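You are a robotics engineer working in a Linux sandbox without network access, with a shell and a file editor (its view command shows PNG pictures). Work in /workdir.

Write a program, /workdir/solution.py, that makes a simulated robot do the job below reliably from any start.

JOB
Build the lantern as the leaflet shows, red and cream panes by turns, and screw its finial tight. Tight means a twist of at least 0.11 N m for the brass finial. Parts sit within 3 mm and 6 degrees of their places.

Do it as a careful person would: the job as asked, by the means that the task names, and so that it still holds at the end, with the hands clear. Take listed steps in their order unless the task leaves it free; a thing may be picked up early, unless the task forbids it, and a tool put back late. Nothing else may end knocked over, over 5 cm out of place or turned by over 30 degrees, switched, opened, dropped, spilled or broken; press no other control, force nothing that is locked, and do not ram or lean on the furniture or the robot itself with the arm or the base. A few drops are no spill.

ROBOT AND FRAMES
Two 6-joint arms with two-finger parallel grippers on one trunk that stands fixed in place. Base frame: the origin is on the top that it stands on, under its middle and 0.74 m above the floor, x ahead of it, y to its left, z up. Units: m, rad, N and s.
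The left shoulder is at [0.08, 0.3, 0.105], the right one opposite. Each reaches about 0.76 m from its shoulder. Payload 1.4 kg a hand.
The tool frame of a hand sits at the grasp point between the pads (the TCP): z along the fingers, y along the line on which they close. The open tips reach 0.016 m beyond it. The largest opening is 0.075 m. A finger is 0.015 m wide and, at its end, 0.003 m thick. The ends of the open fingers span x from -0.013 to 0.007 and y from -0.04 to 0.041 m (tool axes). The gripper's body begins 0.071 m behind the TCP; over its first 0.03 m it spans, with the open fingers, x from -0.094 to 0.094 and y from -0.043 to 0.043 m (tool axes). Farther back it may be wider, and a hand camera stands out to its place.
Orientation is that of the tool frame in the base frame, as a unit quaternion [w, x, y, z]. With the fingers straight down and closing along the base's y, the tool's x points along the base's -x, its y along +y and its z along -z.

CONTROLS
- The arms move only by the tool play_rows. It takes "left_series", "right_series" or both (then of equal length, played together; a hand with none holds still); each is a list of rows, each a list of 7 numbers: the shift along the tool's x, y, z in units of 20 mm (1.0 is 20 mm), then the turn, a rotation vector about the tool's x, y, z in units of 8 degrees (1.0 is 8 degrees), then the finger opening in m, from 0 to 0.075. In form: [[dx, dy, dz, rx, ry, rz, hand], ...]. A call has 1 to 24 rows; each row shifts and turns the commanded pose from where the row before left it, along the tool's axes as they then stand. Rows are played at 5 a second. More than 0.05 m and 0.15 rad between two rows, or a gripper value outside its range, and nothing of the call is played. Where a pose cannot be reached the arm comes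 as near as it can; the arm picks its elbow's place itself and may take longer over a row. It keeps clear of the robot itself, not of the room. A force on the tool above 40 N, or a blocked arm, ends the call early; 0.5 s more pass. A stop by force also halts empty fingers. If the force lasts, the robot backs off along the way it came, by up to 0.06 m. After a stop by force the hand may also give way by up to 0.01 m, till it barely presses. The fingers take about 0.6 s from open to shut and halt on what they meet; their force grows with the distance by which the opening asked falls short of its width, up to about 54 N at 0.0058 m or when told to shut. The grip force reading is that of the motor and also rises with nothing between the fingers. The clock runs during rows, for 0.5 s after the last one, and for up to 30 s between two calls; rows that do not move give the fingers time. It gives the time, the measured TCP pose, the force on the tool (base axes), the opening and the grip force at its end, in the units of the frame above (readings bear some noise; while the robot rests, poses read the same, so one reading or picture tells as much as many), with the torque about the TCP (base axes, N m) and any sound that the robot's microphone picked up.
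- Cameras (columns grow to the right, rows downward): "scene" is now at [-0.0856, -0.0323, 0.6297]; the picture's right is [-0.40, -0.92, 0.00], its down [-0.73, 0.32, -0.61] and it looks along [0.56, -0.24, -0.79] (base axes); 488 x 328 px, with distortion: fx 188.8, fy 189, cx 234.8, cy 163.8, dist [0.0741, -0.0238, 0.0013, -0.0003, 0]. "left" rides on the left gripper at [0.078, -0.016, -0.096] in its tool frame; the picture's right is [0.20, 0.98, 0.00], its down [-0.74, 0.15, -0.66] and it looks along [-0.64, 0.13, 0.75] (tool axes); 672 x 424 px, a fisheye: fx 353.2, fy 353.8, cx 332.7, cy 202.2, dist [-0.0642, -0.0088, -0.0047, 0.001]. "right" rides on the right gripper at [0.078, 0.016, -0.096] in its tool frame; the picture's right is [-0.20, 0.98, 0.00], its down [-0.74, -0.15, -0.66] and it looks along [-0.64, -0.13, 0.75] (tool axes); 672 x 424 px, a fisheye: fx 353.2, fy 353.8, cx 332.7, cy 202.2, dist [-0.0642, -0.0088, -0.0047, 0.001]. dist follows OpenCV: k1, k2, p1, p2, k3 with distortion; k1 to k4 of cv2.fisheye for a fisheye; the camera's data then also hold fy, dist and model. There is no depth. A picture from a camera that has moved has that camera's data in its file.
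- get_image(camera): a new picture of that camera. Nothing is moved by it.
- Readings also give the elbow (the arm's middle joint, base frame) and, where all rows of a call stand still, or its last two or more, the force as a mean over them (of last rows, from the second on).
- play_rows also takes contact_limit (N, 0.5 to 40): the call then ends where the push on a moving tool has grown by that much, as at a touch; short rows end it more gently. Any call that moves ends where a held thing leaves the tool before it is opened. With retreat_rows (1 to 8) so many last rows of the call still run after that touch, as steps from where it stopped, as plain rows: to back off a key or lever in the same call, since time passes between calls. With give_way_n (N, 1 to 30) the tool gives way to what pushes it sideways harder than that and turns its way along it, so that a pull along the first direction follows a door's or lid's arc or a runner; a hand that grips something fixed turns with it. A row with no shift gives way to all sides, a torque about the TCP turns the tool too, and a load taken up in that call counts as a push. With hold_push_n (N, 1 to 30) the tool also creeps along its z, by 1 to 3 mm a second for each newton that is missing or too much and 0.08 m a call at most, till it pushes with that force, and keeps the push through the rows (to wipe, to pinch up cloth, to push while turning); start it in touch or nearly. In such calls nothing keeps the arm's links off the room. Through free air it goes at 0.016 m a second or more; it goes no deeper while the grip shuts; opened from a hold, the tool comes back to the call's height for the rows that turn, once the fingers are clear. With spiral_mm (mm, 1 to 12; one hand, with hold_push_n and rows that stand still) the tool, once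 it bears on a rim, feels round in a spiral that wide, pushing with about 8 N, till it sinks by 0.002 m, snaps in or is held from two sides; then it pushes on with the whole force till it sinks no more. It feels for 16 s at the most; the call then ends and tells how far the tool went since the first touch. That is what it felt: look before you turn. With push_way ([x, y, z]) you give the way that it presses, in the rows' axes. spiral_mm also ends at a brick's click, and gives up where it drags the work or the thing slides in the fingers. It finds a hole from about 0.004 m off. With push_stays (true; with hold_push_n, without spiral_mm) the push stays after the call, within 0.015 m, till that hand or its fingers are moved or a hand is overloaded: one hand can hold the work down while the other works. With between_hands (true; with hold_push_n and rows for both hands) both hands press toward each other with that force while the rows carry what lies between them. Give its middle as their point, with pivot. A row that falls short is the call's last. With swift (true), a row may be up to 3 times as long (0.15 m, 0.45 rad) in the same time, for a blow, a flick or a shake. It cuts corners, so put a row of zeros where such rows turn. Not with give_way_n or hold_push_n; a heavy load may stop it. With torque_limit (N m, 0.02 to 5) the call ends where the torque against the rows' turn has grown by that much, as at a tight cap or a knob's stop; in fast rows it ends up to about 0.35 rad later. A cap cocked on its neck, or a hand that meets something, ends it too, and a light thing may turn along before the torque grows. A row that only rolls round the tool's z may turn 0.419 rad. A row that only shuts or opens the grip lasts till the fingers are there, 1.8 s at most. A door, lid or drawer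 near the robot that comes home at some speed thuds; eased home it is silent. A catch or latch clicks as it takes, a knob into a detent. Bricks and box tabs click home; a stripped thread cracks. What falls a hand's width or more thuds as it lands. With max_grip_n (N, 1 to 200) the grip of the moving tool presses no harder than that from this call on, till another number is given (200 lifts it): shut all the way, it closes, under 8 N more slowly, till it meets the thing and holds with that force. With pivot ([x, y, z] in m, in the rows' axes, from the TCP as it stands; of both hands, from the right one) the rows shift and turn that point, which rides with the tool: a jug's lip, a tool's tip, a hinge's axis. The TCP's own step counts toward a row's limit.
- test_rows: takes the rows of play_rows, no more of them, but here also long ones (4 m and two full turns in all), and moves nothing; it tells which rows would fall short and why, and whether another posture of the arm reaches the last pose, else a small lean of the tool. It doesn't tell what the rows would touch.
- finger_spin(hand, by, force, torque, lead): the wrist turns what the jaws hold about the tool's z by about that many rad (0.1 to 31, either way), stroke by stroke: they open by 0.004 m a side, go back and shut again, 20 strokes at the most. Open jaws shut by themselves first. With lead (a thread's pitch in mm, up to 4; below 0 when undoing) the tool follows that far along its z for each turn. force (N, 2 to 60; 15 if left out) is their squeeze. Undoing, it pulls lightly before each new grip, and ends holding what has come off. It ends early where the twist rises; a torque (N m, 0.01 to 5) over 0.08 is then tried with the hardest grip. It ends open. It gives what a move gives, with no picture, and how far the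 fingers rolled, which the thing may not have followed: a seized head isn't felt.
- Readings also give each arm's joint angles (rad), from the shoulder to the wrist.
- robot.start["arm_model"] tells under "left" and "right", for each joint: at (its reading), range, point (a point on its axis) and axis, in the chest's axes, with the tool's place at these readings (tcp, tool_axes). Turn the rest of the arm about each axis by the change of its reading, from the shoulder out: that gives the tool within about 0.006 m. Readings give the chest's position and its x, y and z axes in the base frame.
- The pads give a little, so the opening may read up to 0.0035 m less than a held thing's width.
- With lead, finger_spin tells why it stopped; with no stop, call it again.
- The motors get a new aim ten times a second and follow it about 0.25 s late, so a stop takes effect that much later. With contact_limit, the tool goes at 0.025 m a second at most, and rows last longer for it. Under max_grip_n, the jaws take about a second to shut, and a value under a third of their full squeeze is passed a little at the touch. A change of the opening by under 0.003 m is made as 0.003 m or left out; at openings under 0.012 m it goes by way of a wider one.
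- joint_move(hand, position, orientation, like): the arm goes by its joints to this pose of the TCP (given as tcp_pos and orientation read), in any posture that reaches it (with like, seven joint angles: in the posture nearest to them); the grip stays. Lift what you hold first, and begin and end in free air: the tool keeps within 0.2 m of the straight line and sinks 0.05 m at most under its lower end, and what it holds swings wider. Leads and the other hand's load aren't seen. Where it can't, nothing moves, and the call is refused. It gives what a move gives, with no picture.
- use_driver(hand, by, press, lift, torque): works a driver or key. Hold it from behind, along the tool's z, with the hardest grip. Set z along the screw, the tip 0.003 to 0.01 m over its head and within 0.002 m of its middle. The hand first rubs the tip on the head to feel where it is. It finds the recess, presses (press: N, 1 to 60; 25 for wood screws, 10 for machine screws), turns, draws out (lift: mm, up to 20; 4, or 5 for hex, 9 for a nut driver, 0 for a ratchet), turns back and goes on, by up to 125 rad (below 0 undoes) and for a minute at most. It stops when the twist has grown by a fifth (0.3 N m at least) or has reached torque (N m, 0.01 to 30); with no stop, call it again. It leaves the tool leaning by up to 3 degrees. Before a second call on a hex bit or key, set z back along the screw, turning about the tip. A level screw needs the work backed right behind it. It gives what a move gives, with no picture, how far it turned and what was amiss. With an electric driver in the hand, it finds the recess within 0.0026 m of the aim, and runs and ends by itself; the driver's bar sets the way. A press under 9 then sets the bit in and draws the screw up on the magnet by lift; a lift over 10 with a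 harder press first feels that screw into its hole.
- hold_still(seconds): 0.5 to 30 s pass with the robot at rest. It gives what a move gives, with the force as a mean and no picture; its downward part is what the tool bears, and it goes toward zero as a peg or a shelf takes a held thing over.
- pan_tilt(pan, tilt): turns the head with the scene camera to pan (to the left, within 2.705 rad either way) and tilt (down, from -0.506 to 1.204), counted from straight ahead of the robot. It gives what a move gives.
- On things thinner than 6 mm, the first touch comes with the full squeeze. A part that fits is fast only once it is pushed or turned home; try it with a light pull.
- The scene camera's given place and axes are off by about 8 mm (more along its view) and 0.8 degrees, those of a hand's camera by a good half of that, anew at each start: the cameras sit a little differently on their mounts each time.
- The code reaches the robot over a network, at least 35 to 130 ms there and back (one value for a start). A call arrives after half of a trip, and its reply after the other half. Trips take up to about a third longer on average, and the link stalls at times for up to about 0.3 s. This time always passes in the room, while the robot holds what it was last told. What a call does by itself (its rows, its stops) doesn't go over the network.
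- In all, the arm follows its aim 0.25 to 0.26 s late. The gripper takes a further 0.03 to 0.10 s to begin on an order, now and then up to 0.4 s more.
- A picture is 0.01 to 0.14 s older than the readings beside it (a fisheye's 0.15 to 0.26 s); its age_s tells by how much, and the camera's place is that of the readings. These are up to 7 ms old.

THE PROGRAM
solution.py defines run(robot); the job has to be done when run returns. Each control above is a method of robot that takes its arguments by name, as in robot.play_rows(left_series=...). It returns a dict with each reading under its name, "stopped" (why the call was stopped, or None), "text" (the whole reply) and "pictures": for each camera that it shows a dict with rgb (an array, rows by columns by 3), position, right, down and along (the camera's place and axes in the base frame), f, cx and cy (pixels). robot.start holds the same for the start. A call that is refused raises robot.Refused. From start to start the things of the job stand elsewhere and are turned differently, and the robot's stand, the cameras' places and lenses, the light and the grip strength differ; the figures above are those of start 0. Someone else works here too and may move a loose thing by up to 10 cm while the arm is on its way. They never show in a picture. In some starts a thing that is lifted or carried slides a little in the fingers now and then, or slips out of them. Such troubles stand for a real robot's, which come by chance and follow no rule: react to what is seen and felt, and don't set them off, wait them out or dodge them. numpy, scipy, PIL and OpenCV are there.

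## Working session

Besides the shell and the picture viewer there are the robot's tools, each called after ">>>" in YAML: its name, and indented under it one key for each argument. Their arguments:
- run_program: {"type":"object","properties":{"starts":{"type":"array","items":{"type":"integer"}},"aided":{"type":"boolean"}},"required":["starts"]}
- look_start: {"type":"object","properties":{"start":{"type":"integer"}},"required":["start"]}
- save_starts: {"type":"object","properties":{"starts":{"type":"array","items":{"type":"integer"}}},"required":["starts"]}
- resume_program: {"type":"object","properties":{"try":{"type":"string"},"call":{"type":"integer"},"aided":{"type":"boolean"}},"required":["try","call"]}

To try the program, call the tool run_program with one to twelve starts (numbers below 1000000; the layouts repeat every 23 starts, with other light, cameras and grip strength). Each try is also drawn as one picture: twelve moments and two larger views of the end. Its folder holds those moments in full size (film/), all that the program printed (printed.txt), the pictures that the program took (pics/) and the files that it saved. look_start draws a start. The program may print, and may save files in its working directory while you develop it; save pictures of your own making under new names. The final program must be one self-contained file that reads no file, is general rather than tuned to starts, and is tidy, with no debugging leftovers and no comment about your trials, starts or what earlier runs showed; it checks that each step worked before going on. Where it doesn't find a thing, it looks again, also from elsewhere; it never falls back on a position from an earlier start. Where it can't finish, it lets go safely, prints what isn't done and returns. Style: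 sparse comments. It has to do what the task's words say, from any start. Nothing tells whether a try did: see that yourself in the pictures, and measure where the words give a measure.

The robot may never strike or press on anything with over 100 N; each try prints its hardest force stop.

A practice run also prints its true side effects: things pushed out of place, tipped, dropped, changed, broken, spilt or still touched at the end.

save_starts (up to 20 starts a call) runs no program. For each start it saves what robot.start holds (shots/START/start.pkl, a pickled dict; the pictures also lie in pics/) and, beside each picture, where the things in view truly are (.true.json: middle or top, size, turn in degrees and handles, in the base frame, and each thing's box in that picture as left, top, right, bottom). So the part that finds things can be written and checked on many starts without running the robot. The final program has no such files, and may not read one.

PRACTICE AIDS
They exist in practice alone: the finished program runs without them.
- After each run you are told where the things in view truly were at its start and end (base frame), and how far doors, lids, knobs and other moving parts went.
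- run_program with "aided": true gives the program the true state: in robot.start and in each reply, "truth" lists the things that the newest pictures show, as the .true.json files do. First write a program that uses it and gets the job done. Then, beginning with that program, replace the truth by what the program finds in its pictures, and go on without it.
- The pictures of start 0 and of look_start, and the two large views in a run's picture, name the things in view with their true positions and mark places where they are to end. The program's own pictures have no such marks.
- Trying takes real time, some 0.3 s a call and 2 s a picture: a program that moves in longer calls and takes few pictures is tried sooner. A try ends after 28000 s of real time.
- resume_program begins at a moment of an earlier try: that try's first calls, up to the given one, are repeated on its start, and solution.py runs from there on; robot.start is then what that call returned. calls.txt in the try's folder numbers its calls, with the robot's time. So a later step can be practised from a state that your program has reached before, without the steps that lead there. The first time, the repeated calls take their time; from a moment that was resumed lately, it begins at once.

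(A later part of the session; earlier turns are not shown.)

```bash
cd /workdir; sed -n 1540,2068p solution.py
```

```text
# ---------------------------------------------------------------- the workplace

class Part:
    """A loose part with its pose, or one that sits on a host."""

    def __init__(self, name, model, t=None, host=None):
        self.name, self.model = name, model
        self.leave(t, host)

    def leave(self, t, host=None):
        self.place, self.host, self.astray = t, host, False

    @property
    def pose(self):
        return placed(self.place, self.host)

    def solids(self):
        return [moved_solid(s, self.pose) for s in self.model.solids]


class Lost(Trouble):
    """A part is not where it was."""

    def __init__(self, part):
        super().__init__(f"the {part.name} is not where it was")
        part.astray = True


def placed(t, host):
    return t if host is None else host.pose @ t


def level(t):
    return flat(t[0, 3], t[1, 3], heading(t[:3, 0]))


def found(t, name):
    if t is None:
        raise Trouble(f"the {name} is not to be seen")
    return t


def reaching(side, radius, around, z, yaw=0, tilt=0, out=0):
    """A tool pose by its radius and bearing from the shoulder; angles in degrees."""
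    p = shoulder(side) * [1, 1, 0] + bearing(around * DEG) * radius + z * Z
    return pose(p, rot(bearing((around - 90) * DEG) * out * DEG) @ hand_axes((around + yaw) * DEG, tilt * DEG))


SURVEY = ([(0.15, a, 0.195, 0, 14) for a in (-50, -15, 20, 55)]
          + [(0.25, a, 0.205, -80, 0, 15) for a in (55, 20, -15)]
          + [(0.25, a, 0.205, 80, 0, 15) for a in (-15, -50, -85)]
          + [(0.36, a, 0.205, 80, 0, 20) for a in (-50, -20, 15)])
ROUGH = np.r_[[6 * MM] * 3, [1.2 * DEG] * 3]
WIDE = (8, 6, 5, 4, 3, 2, 2, 1.5)


class Workplace:
    """Knows where everything is, and moves a hand among it."""

    def __init__(self, robot):
        self.arm, self.other = Arm(robot, "right"), Arm(robot, "left")
        self.base, self.roof = Part("base", BASE), Part("roof", ROOF)
        self.candle, self.finial = Part("candle", CANDLE), Part("finial", FINIAL)
        self.rack, self.post_rack = Part("pane rack", PANE_RACK), Part("post rack", POST_RACK)
        self.parts, self.posts, self.panes, self.fixed = [], [], [], []
        self.held = self.in_hand = self.left_holds = None
        self.offsets = itertools.cycle((0, 12, -12, 6, -6))

    def known(self, *without):
        """The parts that are thought to be where they were last seen."""
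        return [p for p in self.parts if p not in without and self.held not in (p, p.host or p)
                and (p is self.base or not p.astray or self.held is not None)]

    def things(self, *without):
        return self.fixed + [s for p in self.known(*without) for s in p.solids()]

    def solids(self, *without):
        return self.things(*without) + self.other.bulk(self.other.q, self.other.width)

    def built(self):
        return [p for p in self.parts if self.base in (p, p.host)]

    def racked(self):
        return [p for p in self.panes if p.host is self.rack and p is not self.held]

    def lantern(self):
        """A model of the base with what is built on it."""
        m = Model().include(BASE, np.eye(4))
        for part in self.parts:
            if part.host is self.base and part.name in ("post", "roof"):
                m.include(part.model, part.place)
            elif part.host is self.base:
                m.solids += [moved_solid(s, part.place) for s in part.model.solids]
        return m

    def covers(self, pic, *without):
        """The solids that may hide something in a picture."""
        carried = self.held is not None and self.held not in without
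        return self.solids(*without) + ([moved_solid(s, pic.tool @ self.in_hand) for s in self.held.model.solids]
                                        if carried else [])

    def room(self, *without, opening=None):
        load = None if self.held is None else moved_balls(self.held.model.balls, self.in_hand)
        return Room(self.arm, self.solids(*without), load, opening)

    def way_to(self, tool):
        room, (goal, spare) = self.room(), self.arm.motors(tool)
        if spare <= -0.005:
            return None
        margin = 0.012 if self.held in self.panes else 0.018 + self.arm.doubt
        return room.route(self.arm.q, goal, margin) or room.route(self.arm.q, goal, 0.009)

    def travel(self, tool):
        path = self.way_to(tool)
        if not path:
            raise Trouble("no free way for the hand")
        if not self.arm.follow([q for q in path for _ in range(2)][:-1], 0.5 if self.held in self.panes else 1.0):
            self.arm.play([])
            self.check_grip()
            raise Trouble("the hand was stopped on its way")

    def check_grip(self):
        if self.held is not None and self.arm.width < 0.002:
            part, self.held, self.arm.load = self.held, None, 0.0
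            part.leave(self.arm.tool @ self.in_hand)
            raise Lost(part)

    def open_to(self, opening):
        """Sets the empty fingers, once nothing stands in their way."""
        rooms = [self.room(opening=o) for o in np.linspace(self.arm.opening, opening, 4)]
        for _ in range(5):
            if min(room.clearance(self.arm.q) for room in rooms) < min(0.005, rooms[0].clearance(self.arm.q)) - MM:
                self.arm.slide(eased(self.arm, shifted(self.arm.tool, Z * 0.015)), rest=0)
        self.arm.opening = opening

    @contextlib.contextmanager
    def left_hand(self):
        """Lets the hands change roles for a while."""
        self.arm, self.other, held, self.held = self.other, self.arm, self.held, None
        try:
            yield self.arm
        finally:
            self.arm, self.other, self.held = self.other, self.arm, held

    def withdraw_left(self):
        with self.left_hand() as arm:
            if self.left_holds is not None:
                arm.relax()
                arm.grip(0.009, rest=6)
                arm.grip(0.022, rest=2)
                self.left_holds = None
            if arm.tool[2, 2] > -0.8:
                arm.slide(backed(arm.tool, 0.05), step=0.005, pace=0.2, rest=0)
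                self.travel(reaching("left", 0.24, 10, 0.225, 0, 19))

    def viewpoints(self, point, count, distances, without):
        """Free tool poses that show a point from different sides."""
        room, others, options, chosen = self.room(), self.solids(*without), [], []
        for t in views_of(self.arm, point, distances):
            q, spare = self.arm.motors(t)
            eye = (t @ self.arm.mount())[:3, 3]
            if spare > 0.03 and room.clearance(q) > 0.02 and not hidden(point[None], eye, others, 0.004)[0]:
                options.append((t, q, unit(eye - point)))
        while options and len(chosen) < count:
            best = max(options, key=lambda o: min([length(o[2] - c[2]) for c in chosen] + [9])
                       - 0.1 * apart(o[1], self.arm.q))
            chosen.append(best)
            options = [o for o in options if length(o[2] - best[2]) > 0.15]
        return [t for t, _, _ in sorted(chosen, key=lambda c: c[1][5])]

    def pictures_of(self, point, count, distances=(0.16, 0.2), without=()):
        pics = []
        for t in self.viewpoints(point, count, distances, without):
            self.travel(t)
            pics.append(self.arm.picture())
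        return pics

    def rise(self):
        """Takes both hands up from where they start, and the left one aside."""
        for arm in (self.other, self.arm):
            p = arm.tool[:3, 3]
            around = bearing_from(arm.side, p) / DEG
            arm.slide(reaching(arm.side, radius_from(arm.side, p) - 0.02, around, 0.165, 0, 8), rest=0)
            aside = 40 if arm.side == "left" else around
            arm.follow([arm.motors(reaching(arm.side, 0.24, aside, 0.225, 0, 19))[0]], rest=0)

    def look_round(self):
        """Pictures of the whole table from above, each time from other places."""
        pics, offset = [], next(self.offsets)
        for radius, around, *rest in SURVEY:
            tool = eased(self.arm, reaching("right", radius, around + offset, *rest))
            q = self.arm.motors(tool)[0]
            if not self.fixed:
                self.arm.follow([q])
            elif self.room().clearance(q) > 0.012 and self.way_to(tool):
                self.travel(tool)
            else:
                continue
            pics.append(self.arm.picture(18 if self.arm.doubt else 6))
            if self.held is not None:
                blind_out(pics[-1], moved_balls(self.held.model.balls, pics[-1].tool @ self.in_hand))
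        return pics

    def sightings(self, pics, part, others=()):
        fits = [(p, fit(p, part.model, part.pose, ROUGH, WIDE, others)) for p in pics]
        return [(p, f) for p, f in fits if f.seen > 120 and f.match > 0.55]

    def survey(self):
        """Finds all parts, and learns the arm's errors from how base and roof look from different sides."""
        arm, pics = self.arm, self.look_round()
        gains = TABLE_COLOUR / table_colour(pics)
        arm.gains = arm.gains * gains
        for pic in pics:
            pic.balance(gains)
        fingers = camera_on_hand("right", pics[:6])
        if fingers:
            arm.errors[MOUNT] = gap(CAMERA["right"], fingers[0])

        def adjust(*sightings):
            found(sightings[0] or None, "base")
            places = calibrate(arm, [seen for seen in sightings if seen], fingers)
            for part, t in zip((self.base, self.roof), places):
                part.leave(t)
            for p in pics:
                arm.place(p)

        for pic in pics:
            arm.place(pic, 8)
        base, loose = self.base, [self.roof, self.candle, self.finial]
        adjust([(p, f) for p in pics for f in [spot_base(p)] if f])
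        adjust(self.sightings(pics, base))
        table = TableMap(pics)
        self.list_racks(table, [base])
        for part in loose:
            part.leave(found(self.seek(part, table), part.name))
            self.parts.append(part)
        pics += self.pictures_of(apply(base.pose, 0.025 * Z), 5, (0.19,), [base])
        if fit(pics[-1], BASE, base.pose, ROUGH, WIDE, self.solids(base)).match < 0.35:
            raise Lost(base)
        for _ in range(2):
            adjust(*(self.sightings(pics, p, self.solids(p)) for p in (base, self.roof)))
        self.list_racks(TableMap(pics), [base] + loose)

    def list_racks(self, table, loose):
        """Notes both racks with their stock, and the leaflet, the other kit and the trunk as things to keep off."""
        posts = level(found(find_post_rack(table), "post rack"))
        panes = level(found(find_pane_rack(table), "pane rack"))
        self.post_rack.leave(posts)
        self.rack.leave(panes)
        self.posts = [Part("post", POST, posts @ t) for t in POST_PLACES]
        self.panes = [Part("pane", RED, t, self.rack) for t in PANE_PLACES]
        self.posts.sort(key=lambda p: p.pose[:2, 3] @ (0.3, 1))
        self.panes.sort(key=lambda p: p.pose[0, 3])
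        self.parts = loose + self.posts + self.panes
        leaflet = pose(X * (self.panes[-1].pose[0, 3] + 0.062), rot(Y * 15 * DEG))
        self.fixed = [moved_solid(POST_RACK.solids[-1], posts), moved_solid(PANE_RACK.solids[-1], panes),
                      box_solid((0, -1, -0.1), (0.3, 1, 0.5), leaflet),
                      box_solid((0.12, posts[1, 3] + 0.1, 0), (1, 1, 0.07)),
                      box_solid((-0.075, -0.045, 0), (0.015, 0.045, 0.7))]
        reds = np.array([redness(table.pics, p.pose, self.solids(p)) for p in self.panes])
        if np.isnan(reds).any() or np.sort(reds)[3] - np.sort(reds)[2] < 0.15:
            raise Trouble("red and cream panes can't be told apart")
        for k in np.argsort(reds)[:3]:
            self.panes[k].model = CREAM

    def seek(self, part, table):
        """Searches the table for a part."""
        near = [p for p in (self.base, self.roof) if p is not part and p is not self.held and p in self.parts]
        if part is self.base:
            taken = [(p.pose[:3, 3], 0.14) for p in near if p.host is None]
            t = find_hexagon(table, self.lantern(), self.solids(*self.built()), taken)
            return t if t is None else same_turn(t, part.pose)
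        others = self.solids(part)
        if part is self.roof:
            return find_hexagon(table, ROOF, others, [(self.base.pose[:3, 3], 0.14)])
        if part is self.candle:
            return find_candle(table, others, [])
        if part is self.finial:
            return find_finial(table, others, [(self.base.pose[:3, 3], 0.09)])
        return None

    def scour(self, part, pics):
        """Finds a part that has fallen or been knocked over, and looks at it from close by."""
        model, others, before = part.model, self.solids(part), part.pose
        alike = [p for p in self.known(part) if model is not CANDLE or p.model is CREAM]
        known = [moved_balls(p.model.balls, p.pose) for p in alike]
        fits, tried = [refine(pics, model, t, others) for t in [before] + strays(pics, model, known, before[:3, 3])], []
        for match, t in sorted(fits, key=lambda f: -f[0]):
            middle = apply(t, model.middle)
            if match > 0.4 and len(tried) < 3 and all(length(middle - p) > 0.01 for p in tried):
                tried.append(middle)
                part.leave(t)
                match, t = refine(pics + self.pictures_of(middle, 4, without=[part]), model, t, others)
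                if match > 0.56:
                    return t if part.name in ("pane", "roof") else t @ flat(0, 0, heading(-t[2]))
        part.leave(before)
        raise Lost(part)

    def locate(self, part, table):
        """Looks for a part where it was, and then all over the table."""
        if part.host is not None or part.name not in ("post", "pane"):
            model, own = (self.lantern(), self.built()) if part is self.base else (part.model, [part])
            least = 0.33 if self.roof in own[1:] else 0.5
            t = best_of([confirm(table.pics, model, [part.pose], ROUGH / 3, self.solids(*own), 20)], 1.0, least)
            if t is not None:
                return part.leave(t if part.host is None else part.place, part.host)
        t = self.seek(part, table)
        part.leave(self.scour(part, table.pics) if t is None and part is not self.base else found(t, part.name))


# ---------------------------------------------------------------- picking and placing

def spin(a):
    return flat(0, 0, a * DEG)


def hold(height, tilt, back=0.0, yaw=0.0):
    """A tool pose in a part's axes; angles in degrees."""
    return spin(yaw) @ pose((-back, 0, height), hand_axes(0, tilt * DEG))


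def pane_hold(height, tilt):
    """Beyond a tilt of 15 degrees the camera no longer sees the pane's foot."""
    return hold(height, tilt, 0.016 - tilt * 0.0005, 90)


def tip_hold(height, tilt, reach):
    """A hold on a lying part, in which the fingertips come so far beyond its middle."""
    tips = 0.016 * abs(np.sin(tilt * DEG)) + 0.006 * abs(np.cos(tilt * DEG))
    return hold(height, tilt, np.sign(tilt) * (tips - reach))


def tip_holds(model, heights, reaches):
    """Those at all angles in which the part stays clear of the palm."""
    tilts = (-130, -116, -103, -90, -76, -62, -50, -35, -20, 20, 35, 45, 56, 64, 76, 90, 103, 116, 124)
    holds = [(abs(t) / 30 - 150 * r + 15 * (heights[0] - h), tip_hold(h, t, r))
             for h, r, t in itertools.product(heights, reaches, tilts)]
    return [(cost, g) for cost, g in holds if moved_balls(model.balls, inv(g))[:, 2].min() > -0.048]


# How a part is gripped and seated. holds are (cost, tool pose) choices, turns the motions that leave the part the same,
# depth how far it goes into its seat, and play how far off it may land there, across the fingers and along them.
Grasp = collections.namedtuple("Grasp", "holds turns width opening force depth play spread weight", defaults=[0.0])

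ROUND = [spin(a) for a in range(0, 360, 15)]
GRASPS = {
    "base": Grasp([(abs(t - 4) / 20, hold(0.0378, t)) for t in (-4, 4, 12)], ROUND,
                  0.0462, 0.062, 40, 0.012, None, ON_TABLE, 5.0),
    "candle": Grasp([(abs(t - 8) / 20, hold(0.04, t)) for t in (-8, 0, 8, 16, 24)], ROUND,
                    0.038, 0.06, 20, 0.009, (1.2 * MM, 1.2 * MM), ON_TABLE),
    "post": Grasp([(abs(t - 10) / 20 + 250 * (h - 0.133), hold(h, t)) for t in range(2, 27, 4) for h in (0.133, 0.143)],
                  ROUND, 0.0126, 0.032, 45, 0.012, (1.6 * MM, 1.6 * MM), np.r_[3 * MM, 3 * MM, MM, DEG, DEG, DEG]),
    "pane": Grasp([(abs(t - 10) / 20 + 1.2 * (t > 15) + cost, pane_hold(h, t))
                   for t in range(0, 26, 5) for cost, h in ((0, 0.114), (0.5, 0.122), (1.5, 0.106))], ROUND[::12],
                  0.005, 0.032, 50, 0.013, (0.6 * MM, 1.1 * MM),
                  np.r_[3 * MM, 3 * MM, MM, 0.3 * DEG, 2 * DEG, 1.5 * DEG]),
    "roof": Grasp([(abs(t - 20) / 20, hold(0.056, t, 0, yaw)) for t in (14, 20, 26, 32) for yaw in (0, 15, 30, 45)],
                  ROUND[::4], 0.0296, 0.05, 50, 0.012, (1.5 * MM, 1.5 * MM), ON_TABLE, 2.0),
    "finial": Grasp([(abs(t - 52) / 20, hold(0.017, t, 0.008)) for t in (34, 40, 46, 52, 58, 64)], ROUND,
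                    0.0248, 0.048, 30, 0.0035, (0.9 * MM, 0.9 * MM), ON_ITS_SIDE),
}

# Grasps that only serve to put a part down another way.
FALLEN = np.r_[3 * MM, 3 * MM, 0.7 * MM, 0.3 * DEG, 0.3 * DEG, 2 * DEG]
MAKESHIFTS = {name: [GRASPS[name]._replace(**change) for change in changes] for name, changes in {
    "candle": [dict(holds=tip_holds(CANDLE, [0.035], [0.008]), spread=ON_ITS_SIDE)],
    "post": [dict(holds=tip_holds(POST, [0.118, 0.09], [0.004, 0.01]), spread=FALLEN,
                  turns=ROUND + [t @ upended(POST) for t in ROUND])],
    "pane": [dict(holds=[(10 * (0.11 - h) + t / 30, hold(h, t, 0.004, 90))
                         for t in (10, 20, 45, 60) for h in (0.106, 0.096, 0.086)]),
             dict(holds=[(cost + 5, g) for cost, g in tip_holds(RED, [0.12, 0.09, 0.05, 0.012], [0.0005, 0.007])],
                  width=PANE[1], opening=0.066, force=20, spread=FALLEN)],
    "finial": [dict(holds=[(abs(t - 90) / 8, tip_hold(0.014, s * t, 0.008))
                           for t in (48, 62, 76, 90, 104, 118, 132) for s in (1, -1)])],
}.items()}

# A flat pane can only be taken by its edges, and topples if it is stood up so; the left hand takes it over instead.
EDGEWISE = MAKESHIFTS["pane"][1]
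HANDING = EDGEWISE._replace(holds=[(cost, g) for cost, g in EDGEWISE.holds
                                   if g[2, 3] > 0.08 and -40 * DEG < np.arctan2(g[0, 2], -g[2, 2]) < 95 * DEG])
SIDE_HOLDS = [hold(height, side * tilt, side * 0.008, yaw) for height in (0.025, 0.068)
              for tilt in (75, 90, 105) for side in (1, -1) for yaw in (90, -90)]
SIDE_OPENING = 0.046

EAVE = BASE_R * np.cos(30 * DEG)
PINCHES = [spin(side) @ pose((EAVE + 0.008, 0, 0.015), hand_axes(np.pi, 90 * DEG)) @ spin(roll)
           for side in range(30, 360, 60) for roll in (-90, 90)]


def squeezed(in_hand, flat_sided):
    """A part's pose in the tool's axes, once the pads have centred it."""
    side, z = in_hand[:3, np.abs(in_hand[1, :2]).argmax()], in_hand[:3, 2]
    t = turned(in_hand, swing(side, Y * np.sign(side[1])) if flat_sided else swing(z, z * [1, 0, 1]), np.zeros(3))
    return shifted(t, -Y * t[1, 3])


def between_pads(in_hand, wobble):
    """The covariance of a held part's pose; it slides and turns mostly in the pads' plane."""
    root = spread_at(np.eye(4), [1.5 * MM, 0.6 * MM, 1.5 * MM, wobble, DEG, wobble], in_hand)
    return root @ root.T


class Search:
    """Where a seat may lie from where it was seen, given the taps that missed it."""
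    STEP = 0.2 * MM

    def __init__(self, play):
        steps = np.arange(-30, 31) * self.STEP
        self.grid, self.play = np.stack(np.meshgrid(steps, steps, indexing="ij"), -1), np.array(play)
        far = ((self.grid / [0.7 * MM, 1.2 * MM]) ** 2).sum(-1)
        self.odds, self.taps = np.exp(-far / 2) + 0.05 * np.exp(-far / 12), 0

    def hits(self, at):
        return 0.85 * np.exp(-0.7 * (((self.grid - at) / self.play) ** 2).sum(-1) ** 2)

    def missed(self, at):
        self.odds *= 1 - self.hits(at)
        self.taps += 1

    def best(self):
        merit = cv2.filter2D(self.odds, -1, self.hits(0.0), borderType=cv2.BORDER_CONSTANT)
        return self.grid[np.unravel_index(merit.argmax(), merit.shape)]


def way_out(arm, tool):
    return [eased(arm, shifted(tool, Z * h)) for h in (0.012, 0.024, 0.036)]


def backed(tool, back, aside=0.0):
    return tool @ pose((aside, 0, -back))


def ways_to_pinch(room, roof):
    """(merit, tool poses) choices that lead the left hand to the roof's eave, the roomiest first."""
    ways = []
    for g, (share, first, second) in itertools.product(PINCHES, ((1.0, 0.11, 0.08), (0.3, 0.075, 0.055))):
        tools = [backed(roof @ g, *step) for step in ((first, 0.02), (second, 0.02), (0.03, 0.0), (0.0, 0.0))]
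        space = min(min(0.2 * spare, room.clearance(q)) for q, spare in map(room.arm.motors, tools))
        if space > 0.008:
            ways.append((share * space, tools))
    return sorted(ways, key=lambda way: -way[0])


def strain(room, tools, least=0.0015):
    """How near tool poses come to the arm's limits and to other things; infinite where they fail."""
    solved = [room.arm.motors(t) for t in tools]
    spare = min(s for _, s in solved)
    if spare < 0.005:
        return np.inf
    clear = min(room.clearance(q) for q, _ in solved)
    if clear < least:
        return np.inf
    q = solved[0][0]
    return (max(0.0, 0.05 / spare - 0.5) + max(0.0, 0.008 / clear - 0.7) + 0.1 * abs(q[5])
            + 2 * max(0.0, 62 * DEG - q[2]))


def easiest(options, strain_of):
    """Of (cost, option) pairs, the least sum of cost and strain, and its option."""
    best = (np.inf, None)
    for cost, option in sorted(options, key=lambda o: o[0]):
        if cost >= best[0]:
            break
        best = min(best, (cost + strain_of(option), option), key=lambda b: b[0])
    return best


class Reach:
    """How hard it is for the hand to hold a part with one grasp."""

    def __init__(self, arm, solids, grasp):
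        self.arm, self.grasp = arm, grasp
        self.open, self.shut = (Room(arm, solids, None, opening) for opening in (grasp.opening, grasp.width))

    def effort(self, tool):
        """The strain of coming to the part with open fingers, and of lifting it out of its fit with shut ones."""
        near = strain(self.open, [tool, shifted(tool, Z * (self.grasp.depth + 0.005))])
        if np.isinf(near):
            return near
        return near + 0.5 * (strain(self.open, way_out(self.arm, tool)) + strain(self.shut, [tool]))

    def turn(self, t, g):
        """The least effort of a hold on the part at a pose, and the turn of the part that gives it."""
        return easiest([(0, s) for s in self.grasp.turns], lambda s: self.effort(t @ s @ g))

    def holds_at(self, t):
        """The (cost, hold) choices that work at a pose."""
        holds = [(cost + self.turn(t, g)[0], g) for cost, g in self.grasp.holds]
        return [(cost, g) for cost, g in holds if cost < np.inf]

    def hold(self, start, target):
        """The easiest tool pose, in the part's axes, that takes it from one pose to another; or None."""
        def both_ends(g):
            cost = self.turn(start, g)[0]
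            return cost if np.isinf(cost) else cost + self.turn(target, g)[0]

        g = easiest(self.grasp.holds, both_ends)[1]
        return g if g is None else self.turn(start, g)[1] @ g


def meeting(right, left, things, edge_hold, holds, rng):
    """Where a pane can pass to the left hand and back to one of holds: its pose and the left hand's, or None."""
    def way_in(tool):
        return [tool, backed(tool, 0.035), backed(tool, 0.07)]

    def regrip(reach, t):
        return easiest(holds, lambda g: reach.turn(t, g)[0])[0]

    def crowding(option):
        t, tool = option
        giver = right.bulk(right.motors(t @ edge_hold)[0], EDGEWISE.width)
        if min(Room(left, giver, None, SIDE_OPENING).clearance(left.motors(s)[0]) for s in way_in(tool)) < 0.012:
            return np.inf
        return regrip(Reach(right, things + left.bulk(left.motors(tool)[0], 0.02), GRASPS["pane"]), t)

    rights, lefts = Room(right, things, None, EDGEWISE.opening), Room(left, things, None, SIDE_OPENING)
    usual, options = Reach(right, things, GRASPS["pane"]), []
    for *place, roll in rng.uniform((0.12, -0.15, 0, 0.04, -0.5), (0.36, 0.12, 2 * np.pi, 0.15, 0.5), (6000, 5)):
        t = flat(*place) @ pose(r=rot(X * roll))
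        cost = strain(rights, way_in(t @ edge_hold)[:2], 0.012) + 10 * t[2, 3]
        if cost < np.inf and rights.gaps(moved_balls(RED.balls, t)).min() > 0.03 and regrip(usual, t) < np.inf:
            options += [(cost + strain(lefts, way_in(t @ g), 0.015), (t, t @ g))
                        for g in SIDE_HOLDS if (t @ g)[2, 2] > -0.7]
    return easiest(options, crowding)[1]


NEARBY = np.r_[2 * MM, 2 * MM, 1.2 * MM, 0.3 * DEG, 0.3 * DEG, 0.6 * DEG]
```

```bash
cd /workdir; sed -n 2066,2400p solution.py
```

```text
NEARBY = np.r_[2 * MM, 2 * MM, 1.2 * MM, 0.3 * DEG, 0.3 * DEG, 0.6 * DEG]
UNKNOWN_ARM = np.r_[[18 * MM] * 3, [4 * DEG] * 3]
SWAY = np.r_[2 * MM, 2 * MM, MM, 0.4 * DEG, 0.4 * DEG, 1.5 * DEG]
ORIGIN = np.zeros(3)


class Hand(Workplace):
    """Takes parts and seats them."""

    def __init__(self, robot):
        super().__init__(robot)
        self.grasp, self.planned_hold, self.unsure = None, None, False
        self.hand_overs = itertools.count()

    def reach(self, part, grasp=None):
        riders = [p for p in self.parts if p.host is part]
        return Reach(self.arm, self.solids(part, *riders), grasp or GRASPS[part.name])

    def leaned(self, part):
        """A part's pose once it is gripped; a pane can lean in the rack, which brings a far one within reach."""
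        t = part.pose
        if part.host is not self.rack or radius_from("right", t[:3, 3]) < 0.38:
            return t
        return turned(t, -2.5 * DEG * t[:3, 1] * np.sign(t[1, 1]), apply(t, 0.006 * Z))

    def resting(self, part):
        """The pose for which a hold is chosen; a part may seem sunk into the table by some millimetres."""
        balls = moved_balls(part.model.balls, part.pose)
        return shifted(self.leaned(part), Z * max(0.0, (balls[:, 3] - balls[:, 2]).max()))

    def hold_for(self, part, target):
        return self.reach(part).hold(self.resting(part), target)

    def best_hold(self, part, target):
        g = self.hold_for(part, target)
        if g is None:
            raise Trouble(f"the hand can't get at the {part.name}")
        return g

    def see(self, part, spread):
        """Looks at a part once more, or at the rack or the lantern that it sits in."""
        pic = self.arm.picture()
        if part.host in (self.base, self.rack):
            return self.see_host(part.host, pic)
        if spread is FALLEN:
            root = spread_at(pose(apply(part.pose, part.model.middle)), FALLEN, part.pose)
            spread = root @ root.T
        f = fit(pic, part.model, part.pose, spread, WIDE, self.covers(pic, part))
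        if f.match < 0.3:
            raise Lost(part)
        part.leave(f.pose)

    def see_rack(self, pic):
        model = make_pane_rack([(p.model, p.place) for p in self.racked()])
        f = fit(pic, model, level(self.rack.pose), NEARBY, WIDE, self.covers(pic, *self.racked()))
        if f.seen > 40 and f.match > 0.3:
            self.rack.leave(f.pose)

    def see_lantern(self, pic):
        f = fit(pic, self.lantern(), level(self.base.pose), NEARBY, WIDE, self.covers(pic, *self.built()))
        if f.seen > 40 and f.match < 0.32:
            raise Lost(self.base)
        if f.seen > 40:
            self.base.leave(f.pose)

    def see_roof(self, pic):
        f = fit(pic, ROOF, self.roof.pose, SWAY, WIDE, self.covers(pic, *self.built()))
        if f.seen < 40 or f.match < 0.32:
            raise Lost(self.roof)
        self.roof.leave(inv(self.base.pose) @ f.pose, self.base)

    def see_host(self, host, pic):
        if host is not None:
            {self.roof: self.see_roof, self.base: self.see_lantern, self.rack: self.see_rack}[host](pic)

    def see_held(self, pic, least=0.0):
        """Finds how the part lies in the fingers, and how far it has slid; less than least doesn't count."""
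        part, pic = self.held, between_fingers(pic)
        t = pic.tool @ self.in_hand
        others = self.solids() + [s for p in self.parts if p.host is part for s in p.solids()]
        for twin in self.posts if part.name == "post" else ():
            if twin is not part:
                blind_out(pic, moved_balls(POST.balls, twin.pose), 2)
        f = fit(pic, part.model, t, between_pads(self.in_hand, 0.03 * DEG), WIDE, others)
        f = fit(pic, part.model, t, between_pads(self.in_hand, 0.2 * DEG), (1.5, 1.5), others, f.pose)
        far = hunt(pic, part.model, t, pic.tool, SLID, others, 1000)
        f = far if far.match > f.match + 0.08 else f
        slid = length(gap(t, f.pose)[:3]) if f.seen > 20 and f.match > 0.3 else 0.0
        if slid > least:
            self.in_hand = inv(pic.tool) @ f.pose
        return slid

    def approach(self, part, g, grasp):
        """Brings the open fingers round a part."""
        arm, self.grasp = self.arm, grasp
        self.open_to(grasp.opening)
        self.travel(way_out(arm, part.pose @ g)[-1])
        self.see(part, grasp.spread)
        arm.sync()
        way_in = way_out(arm, part.pose @ g)[1::-1] + [shifted(part.pose @ g, Z * 0.001)]
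        if not arm.follow([arm.motors(t)[0] for t in way_in], pace=0.25, rest=0):
            raise Lost(part)
        arm.steer(ORIGIN, (part.pose @ g)[:3, 3], [MM, 1.2 * MM, 1.5 * MM])

    def take(self, part, g, grasp):
        arm, self.planned_hold = self.arm, g
        g = inv(part.pose) @ self.leaned(part) @ g
        self.approach(part, g, grasp)
        arm.play([], rest=2)
        self.see(part, grasp.spread)
        if grasp.spread is FALLEN:
            arm.lower(ORIGIN, (part.pose @ g)[2, 3] - 0.002)
        if abs(arm.grip(0, max_grip_n=grasp.force, rest=6) - grasp.width) > 0.003:
            arm.grip(grasp.opening)
            raise Lost(part)
        self.unsure = self.left_holds is part
        if self.unsure:
            self.withdraw_left()
        self.held, self.in_hand = part, squeezed(inv(arm.tool) @ part.pose, part.name == "pane")
        self.lift(part.pose[:3, 2] if part.name == "post" and lean(part.pose) < 20 * DEG else Z)

    def lift(self, way):
        self.arm.load = self.grasp.weight
        self.arm.slide(shifted(self.arm.tool, way * (self.grasp.depth + 0.006)), step=0.004, pace=0.15)
        self.check_grip()
        if self.grasp.width != PANE[0]:
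            self.see_held(self.arm.picture())

    def free_spots(self, part, poses_at):
        """(cost, pose) choices of free places on the table; poses_at gives the part's poses at a place and bearing."""
        room, options = Room(self.arm, self.solids(part)), []
        for radius, around in itertools.product(np.arange(0.2, 0.45, 0.035), np.arange(-80, 75, 8) * DEG):
            p = shoulder("right") * [1, 1, 0] + radius * bearing(around)
            outwards = self.rack.pose[1, 3] - p[1]
            cost = 8 * length((p - self.arm.tool[:3, 3])[:2]) + 40 * max(0.0, outwards)
            for t in poses_at(p, around) if outwards < 0.11 else ():
                clear = room.gaps(moved_balls(part.model.balls, t), table=False).min()
                if clear > 0.012:
                    options.append((cost + 150 * max(0.0, 0.035 - clear), t))
        return options

    def upright_spots(self, part):
        yaws = range(0, 180, 30) if part.name == "pane" else [0]
        return self.free_spots(part, lambda p, around: [flat(*p[:2], around + a * DEG) for a in yaws])

    def square(self):
        """Stands a pane that has slid on the table between loose fingers, and grips it anew."""
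        arm, g = self.arm, self.planned_hold
        empty, spots = Room(arm, self.solids(), None, 0.011), self.upright_spots(self.held)
        spots += [(cost, t @ spin(180)) for cost, t in spots]
        t = easiest(spots, lambda t: strain(empty, [t @ g, shifted(t @ g, Z * 0.03)]))[1]
        self.travel(shifted(found(t, "free place") @ g, Z * 0.03))
        arm.sync()
        arm.slide(shifted(t @ g, Z * 0.018), step=0.004, pace=0.15, rest=0)
        arm.lower(ORIGIN, g[2, 3] - 0.004)
        self.check_grip()
        arm.relax()
        t, seen = level(arm.tool @ self.in_hand), False
        for _ in range(5):
            tool = t @ (g if seen else spin(0 if g[1, 2] > 0 else 180) @ pane_hold(g[2, 3], 8))
            arm.grip(0.011, rest=6)
            arm.slide(tool, step=0.003, pace=0.15, rest=0)
            arm.steer(ORIGIN, tool[:3, 3], [MM, 1.2 * MM, 1.5 * MM])
            arm.grip(0, max_grip_n=self.grasp.force, rest=8)
            self.in_hand = squeezed(inv(arm.tool) @ t, True)
            self.check_grip()
            pic, t = between_fingers(arm.picture()), arm.tool @ self.in_hand
            shift = foot_shift(pic, t)
            if seen and (shift is None or abs(shift) < 0.0015):
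                break
            seen = shift is not None
            t = level(t @ pose(near_edge(pic, t) * (shift if seen else 0.012)))
            self.in_hand = squeezed(inv(arm.tool) @ t, True)
        self.unsure = False
        self.lift(Z)

    def let_go(self, t, host=None):
        arm, grasp = self.arm, self.grasp
        arm.load = 0.0
        arm.relax()
        if grasp.width == PANE[0]:
            # A pane that still rocks would fall against the side of its slot.
            arm.grip(0.011, rest=40)
        else:
            arm.grip(grasp.width + 0.004, rest=6)
        arm.grip(grasp.opening - 0.004, rest=2)
        self.held.leave(t, host)
        self.held = None
        self.lift_hand()

    def lift_hand(self):
        self.arm.follow([self.arm.motors(t)[0] for t in way_out(self.arm, self.arm.tool)], pace=0.3)

    def set_down(self, t):
        """Puts what the hand holds on the table, or a post in its rack."""
        arm = self.arm
        if self.held.name == "post" and lean(t) < 1:
            return self.put(t, None)
        self.travel(shifted(t @ inv(self.in_hand), Z * 0.018))
        if self.look(None)[1] > 0.003:
            self.travel(shifted(t @ inv(self.in_hand), Z * 0.018))
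        arm.sync()
        arm.slide(shifted(t @ inv(self.in_hand), Z * 0.004), step=0.004, pace=0.15, rest=0)
        arm.lower(self.in_hand[:3, 3], t[2, 3] - 0.006)
        self.check_grip()
        t = arm.tool @ self.in_hand
        if self.held.name == "pane" and lean(t) < 20 * DEG:
            # A pane topples unless it is let go within a degree or two of upright.
            arm.settle(shifted(level(t), Z * (t[2, 3] + 0.001)) @ inv(self.in_hand), 0.15 * DEG)
        self.let_go(level(t) if lean(t) < 20 * DEG else t)

    def put_away(self):
        """Puts what the hand holds down, wherever its hold allows."""
        reach, g = self.reach(self.held, self.grasp), inv(self.in_hand)
        t = easiest(self.stations(self.held), lambda t: reach.turn(t, g)[0])[1]
        self.set_down(found(t, "free place") @ reach.turn(t, g)[1])

    def over(self, seat, host, height, aside=ORIGIN):
        """The tool pose that holds the part over the mouth of its seat."""
        return shifted(placed(seat, host) @ inv(self.in_hand), Z * (self.grasp.depth + height) + aside)

    def look(self, host):
        """Looks at the host and at the held part; gives how far that has slid, where one picture tells."""
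        self.check_grip()
        pic = self.arm.picture()
        if self.held is not self.roof:
            self.see_host(host, pic)
        return pic, 0.0 if self.grasp.width == PANE[0] else self.see_held(pic, 1.5 * MM)

    def bring(self, seat, host):
        """Carries the part to just before its seat; gives the seat, turned as the hand likes it."""
        part = self.held
        for _ in range(3):
            if part.name == "pane" and self.unsure:
                self.square()
            turn = self.reach(part, self.grasp).turn(placed(seat, host), inv(self.in_hand))[1]
            if turn is None:
                if host is not None:
                    self.put_away()
                raise Trouble(f"the {part.name} lies awry in the fingers")
            turned_seat, aside = seat @ turn, 0.008 * Z
            if host is self.base and (part.name == "pane" or part.name == "post" and len(self.racked()) < 6):
                aside = 0.032 * unit(host.pose[:3, :3] @ seat[:3, 3] * [1, 1, 0]) + 0.002 * Z
            self.travel(eased(self.arm, self.over(turned_seat, host, 0.005, aside)))
            pic, slid = self.look(host)
            self.unsure = part.name == "pane" and pane_has_slid(between_fingers(pic), pic.tool @ self.in_hand)
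            if slid < 0.003 and not self.unsure:
                break
        return turned_seat

    def tap(self, seat, host, search):
        """Taps the part on its seat a few times, each at the likeliest place; true once it has sunk in."""
        arm, part, grasp = self.arm, self.held, self.grasp
        across = unit(self.over(seat, host, 0)[:3, 1] * [1, 1, 0])
        axes = np.array([across, np.cross(Z, across)])

        def rim():
            return placed(seat, host)[:3, 3] + Z * grasp.depth

        def foot():
            return apply(arm.tool, self.in_hand[:3, 3]) - rim()

        def aim(aside):
            goal = rim() + aside + 0.0035 * arm.arc(rim())
            return arm.steer(self.in_hand[:3, 3], goal, np.r_[search.play / 2, 1.6 * MM])

        arm.sync()
        for count in range(5):
            aside = search.best() @ axes
            arm.slide(self.over(seat, host, 0.004 if count else 0.006, aside), pace=0.15, rest=0)
            if part is self.roof:
                arm.settle(self.over(seat, host, 0.0035, aside))
            if count == 0:
                aim(aside)
                arm.play([], rest=2)
                if self.look(host)[1] > 0.004:
                    return False
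            self.check_grip()
            if not aim(aside) and length(foot()[:2] - aside[:2]) > 0.002:
                return False
            here = foot()
            if arm.lower(self.in_hand[:3, 3], rim()[2] - min(0.005, 0.6 * grasp.depth)) and length(foot()[:2]) < 0.007:
                self.check_grip()
                if part is self.finial:
                    return True
                home = self.over(seat, host, -0.001 - grasp.depth, foot() * [1, 1, 0])
                arm.slide(home, step=0.002, pace=0.08, rest=0)
                arm.lower(self.in_hand[:3, 3], rim()[2] - grasp.depth - 0.003)
                if foot()[2] < -0.55 * grasp.depth:
                    return True
                arm.slide(self.over(seat, host, 0.002, foot() * [1, 1, 0]), step=0.002, pace=0.15, rest=0)
            elif foot()[2] > 0.0025 and part.name == "pane":
                return False
            search.missed(axes @ (here - arm.arc(rim()) * here[2]))
        return False

    def put(self, seat, host):
        """Brings what the hand holds into its seat on a host."""
        arm, part, grip = self.arm, self.held, None
        for _ in range(7):
            turned_seat = self.bring(seat, host)
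            again = self.in_hand is grip
            if not again:
                grip, search = self.in_hand, Search(self.grasp.play)
            before, sunk, self.unsure = arm.tool, False, True
            try:
                sunk = self.tap(turned_seat, host, search)
                self.unsure = again or search.taps < 5
            finally:
                if not sunk:
                    arm.slide(shifted(arm.tool, Z * 0.003), pace=0.15, rest=0)
                    arm.slide(before, pace=0.15, rest=0)
            if sunk:
                self.check_grip()
                self.let_go(turned_seat, host)
                return self.see_host(host, arm.picture())
        raise Trouble(f"the {part.name} doesn't go in")

    def stations(self, part):
        """(cost, pose) choices of where a part may be put down."""
        if part.name == "post":
            holes = [self.post_rack.pose @ t for t in POST_PLACES]
            spots = [(0, t) for t in holes if all(length(gap(t, p.pose)[:3]) > 0.012 for p in self.known(part))]
        else:
            spots = [] if self.held is part and self.grasp is EDGEWISE else self.upright_spots(part)
        if part in (self.base, self.roof):
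            return spots + ([(0, level(part.pose))] if part.pose[2, 3] < 0.01 else [])
        return spots + [(cost + 3, t) for cost, t in self.free_spots(
            part, lambda p, around: [lying(part.model, p, around + a * DEG) for a in (-80, 80)])]

    def learn_left_arm(self, roof, choice):
        """Learns the left arm's errors from how the lantern looks on a way to its eave; gives the pinch at its end."""
        self.open_to(OPEN)
```

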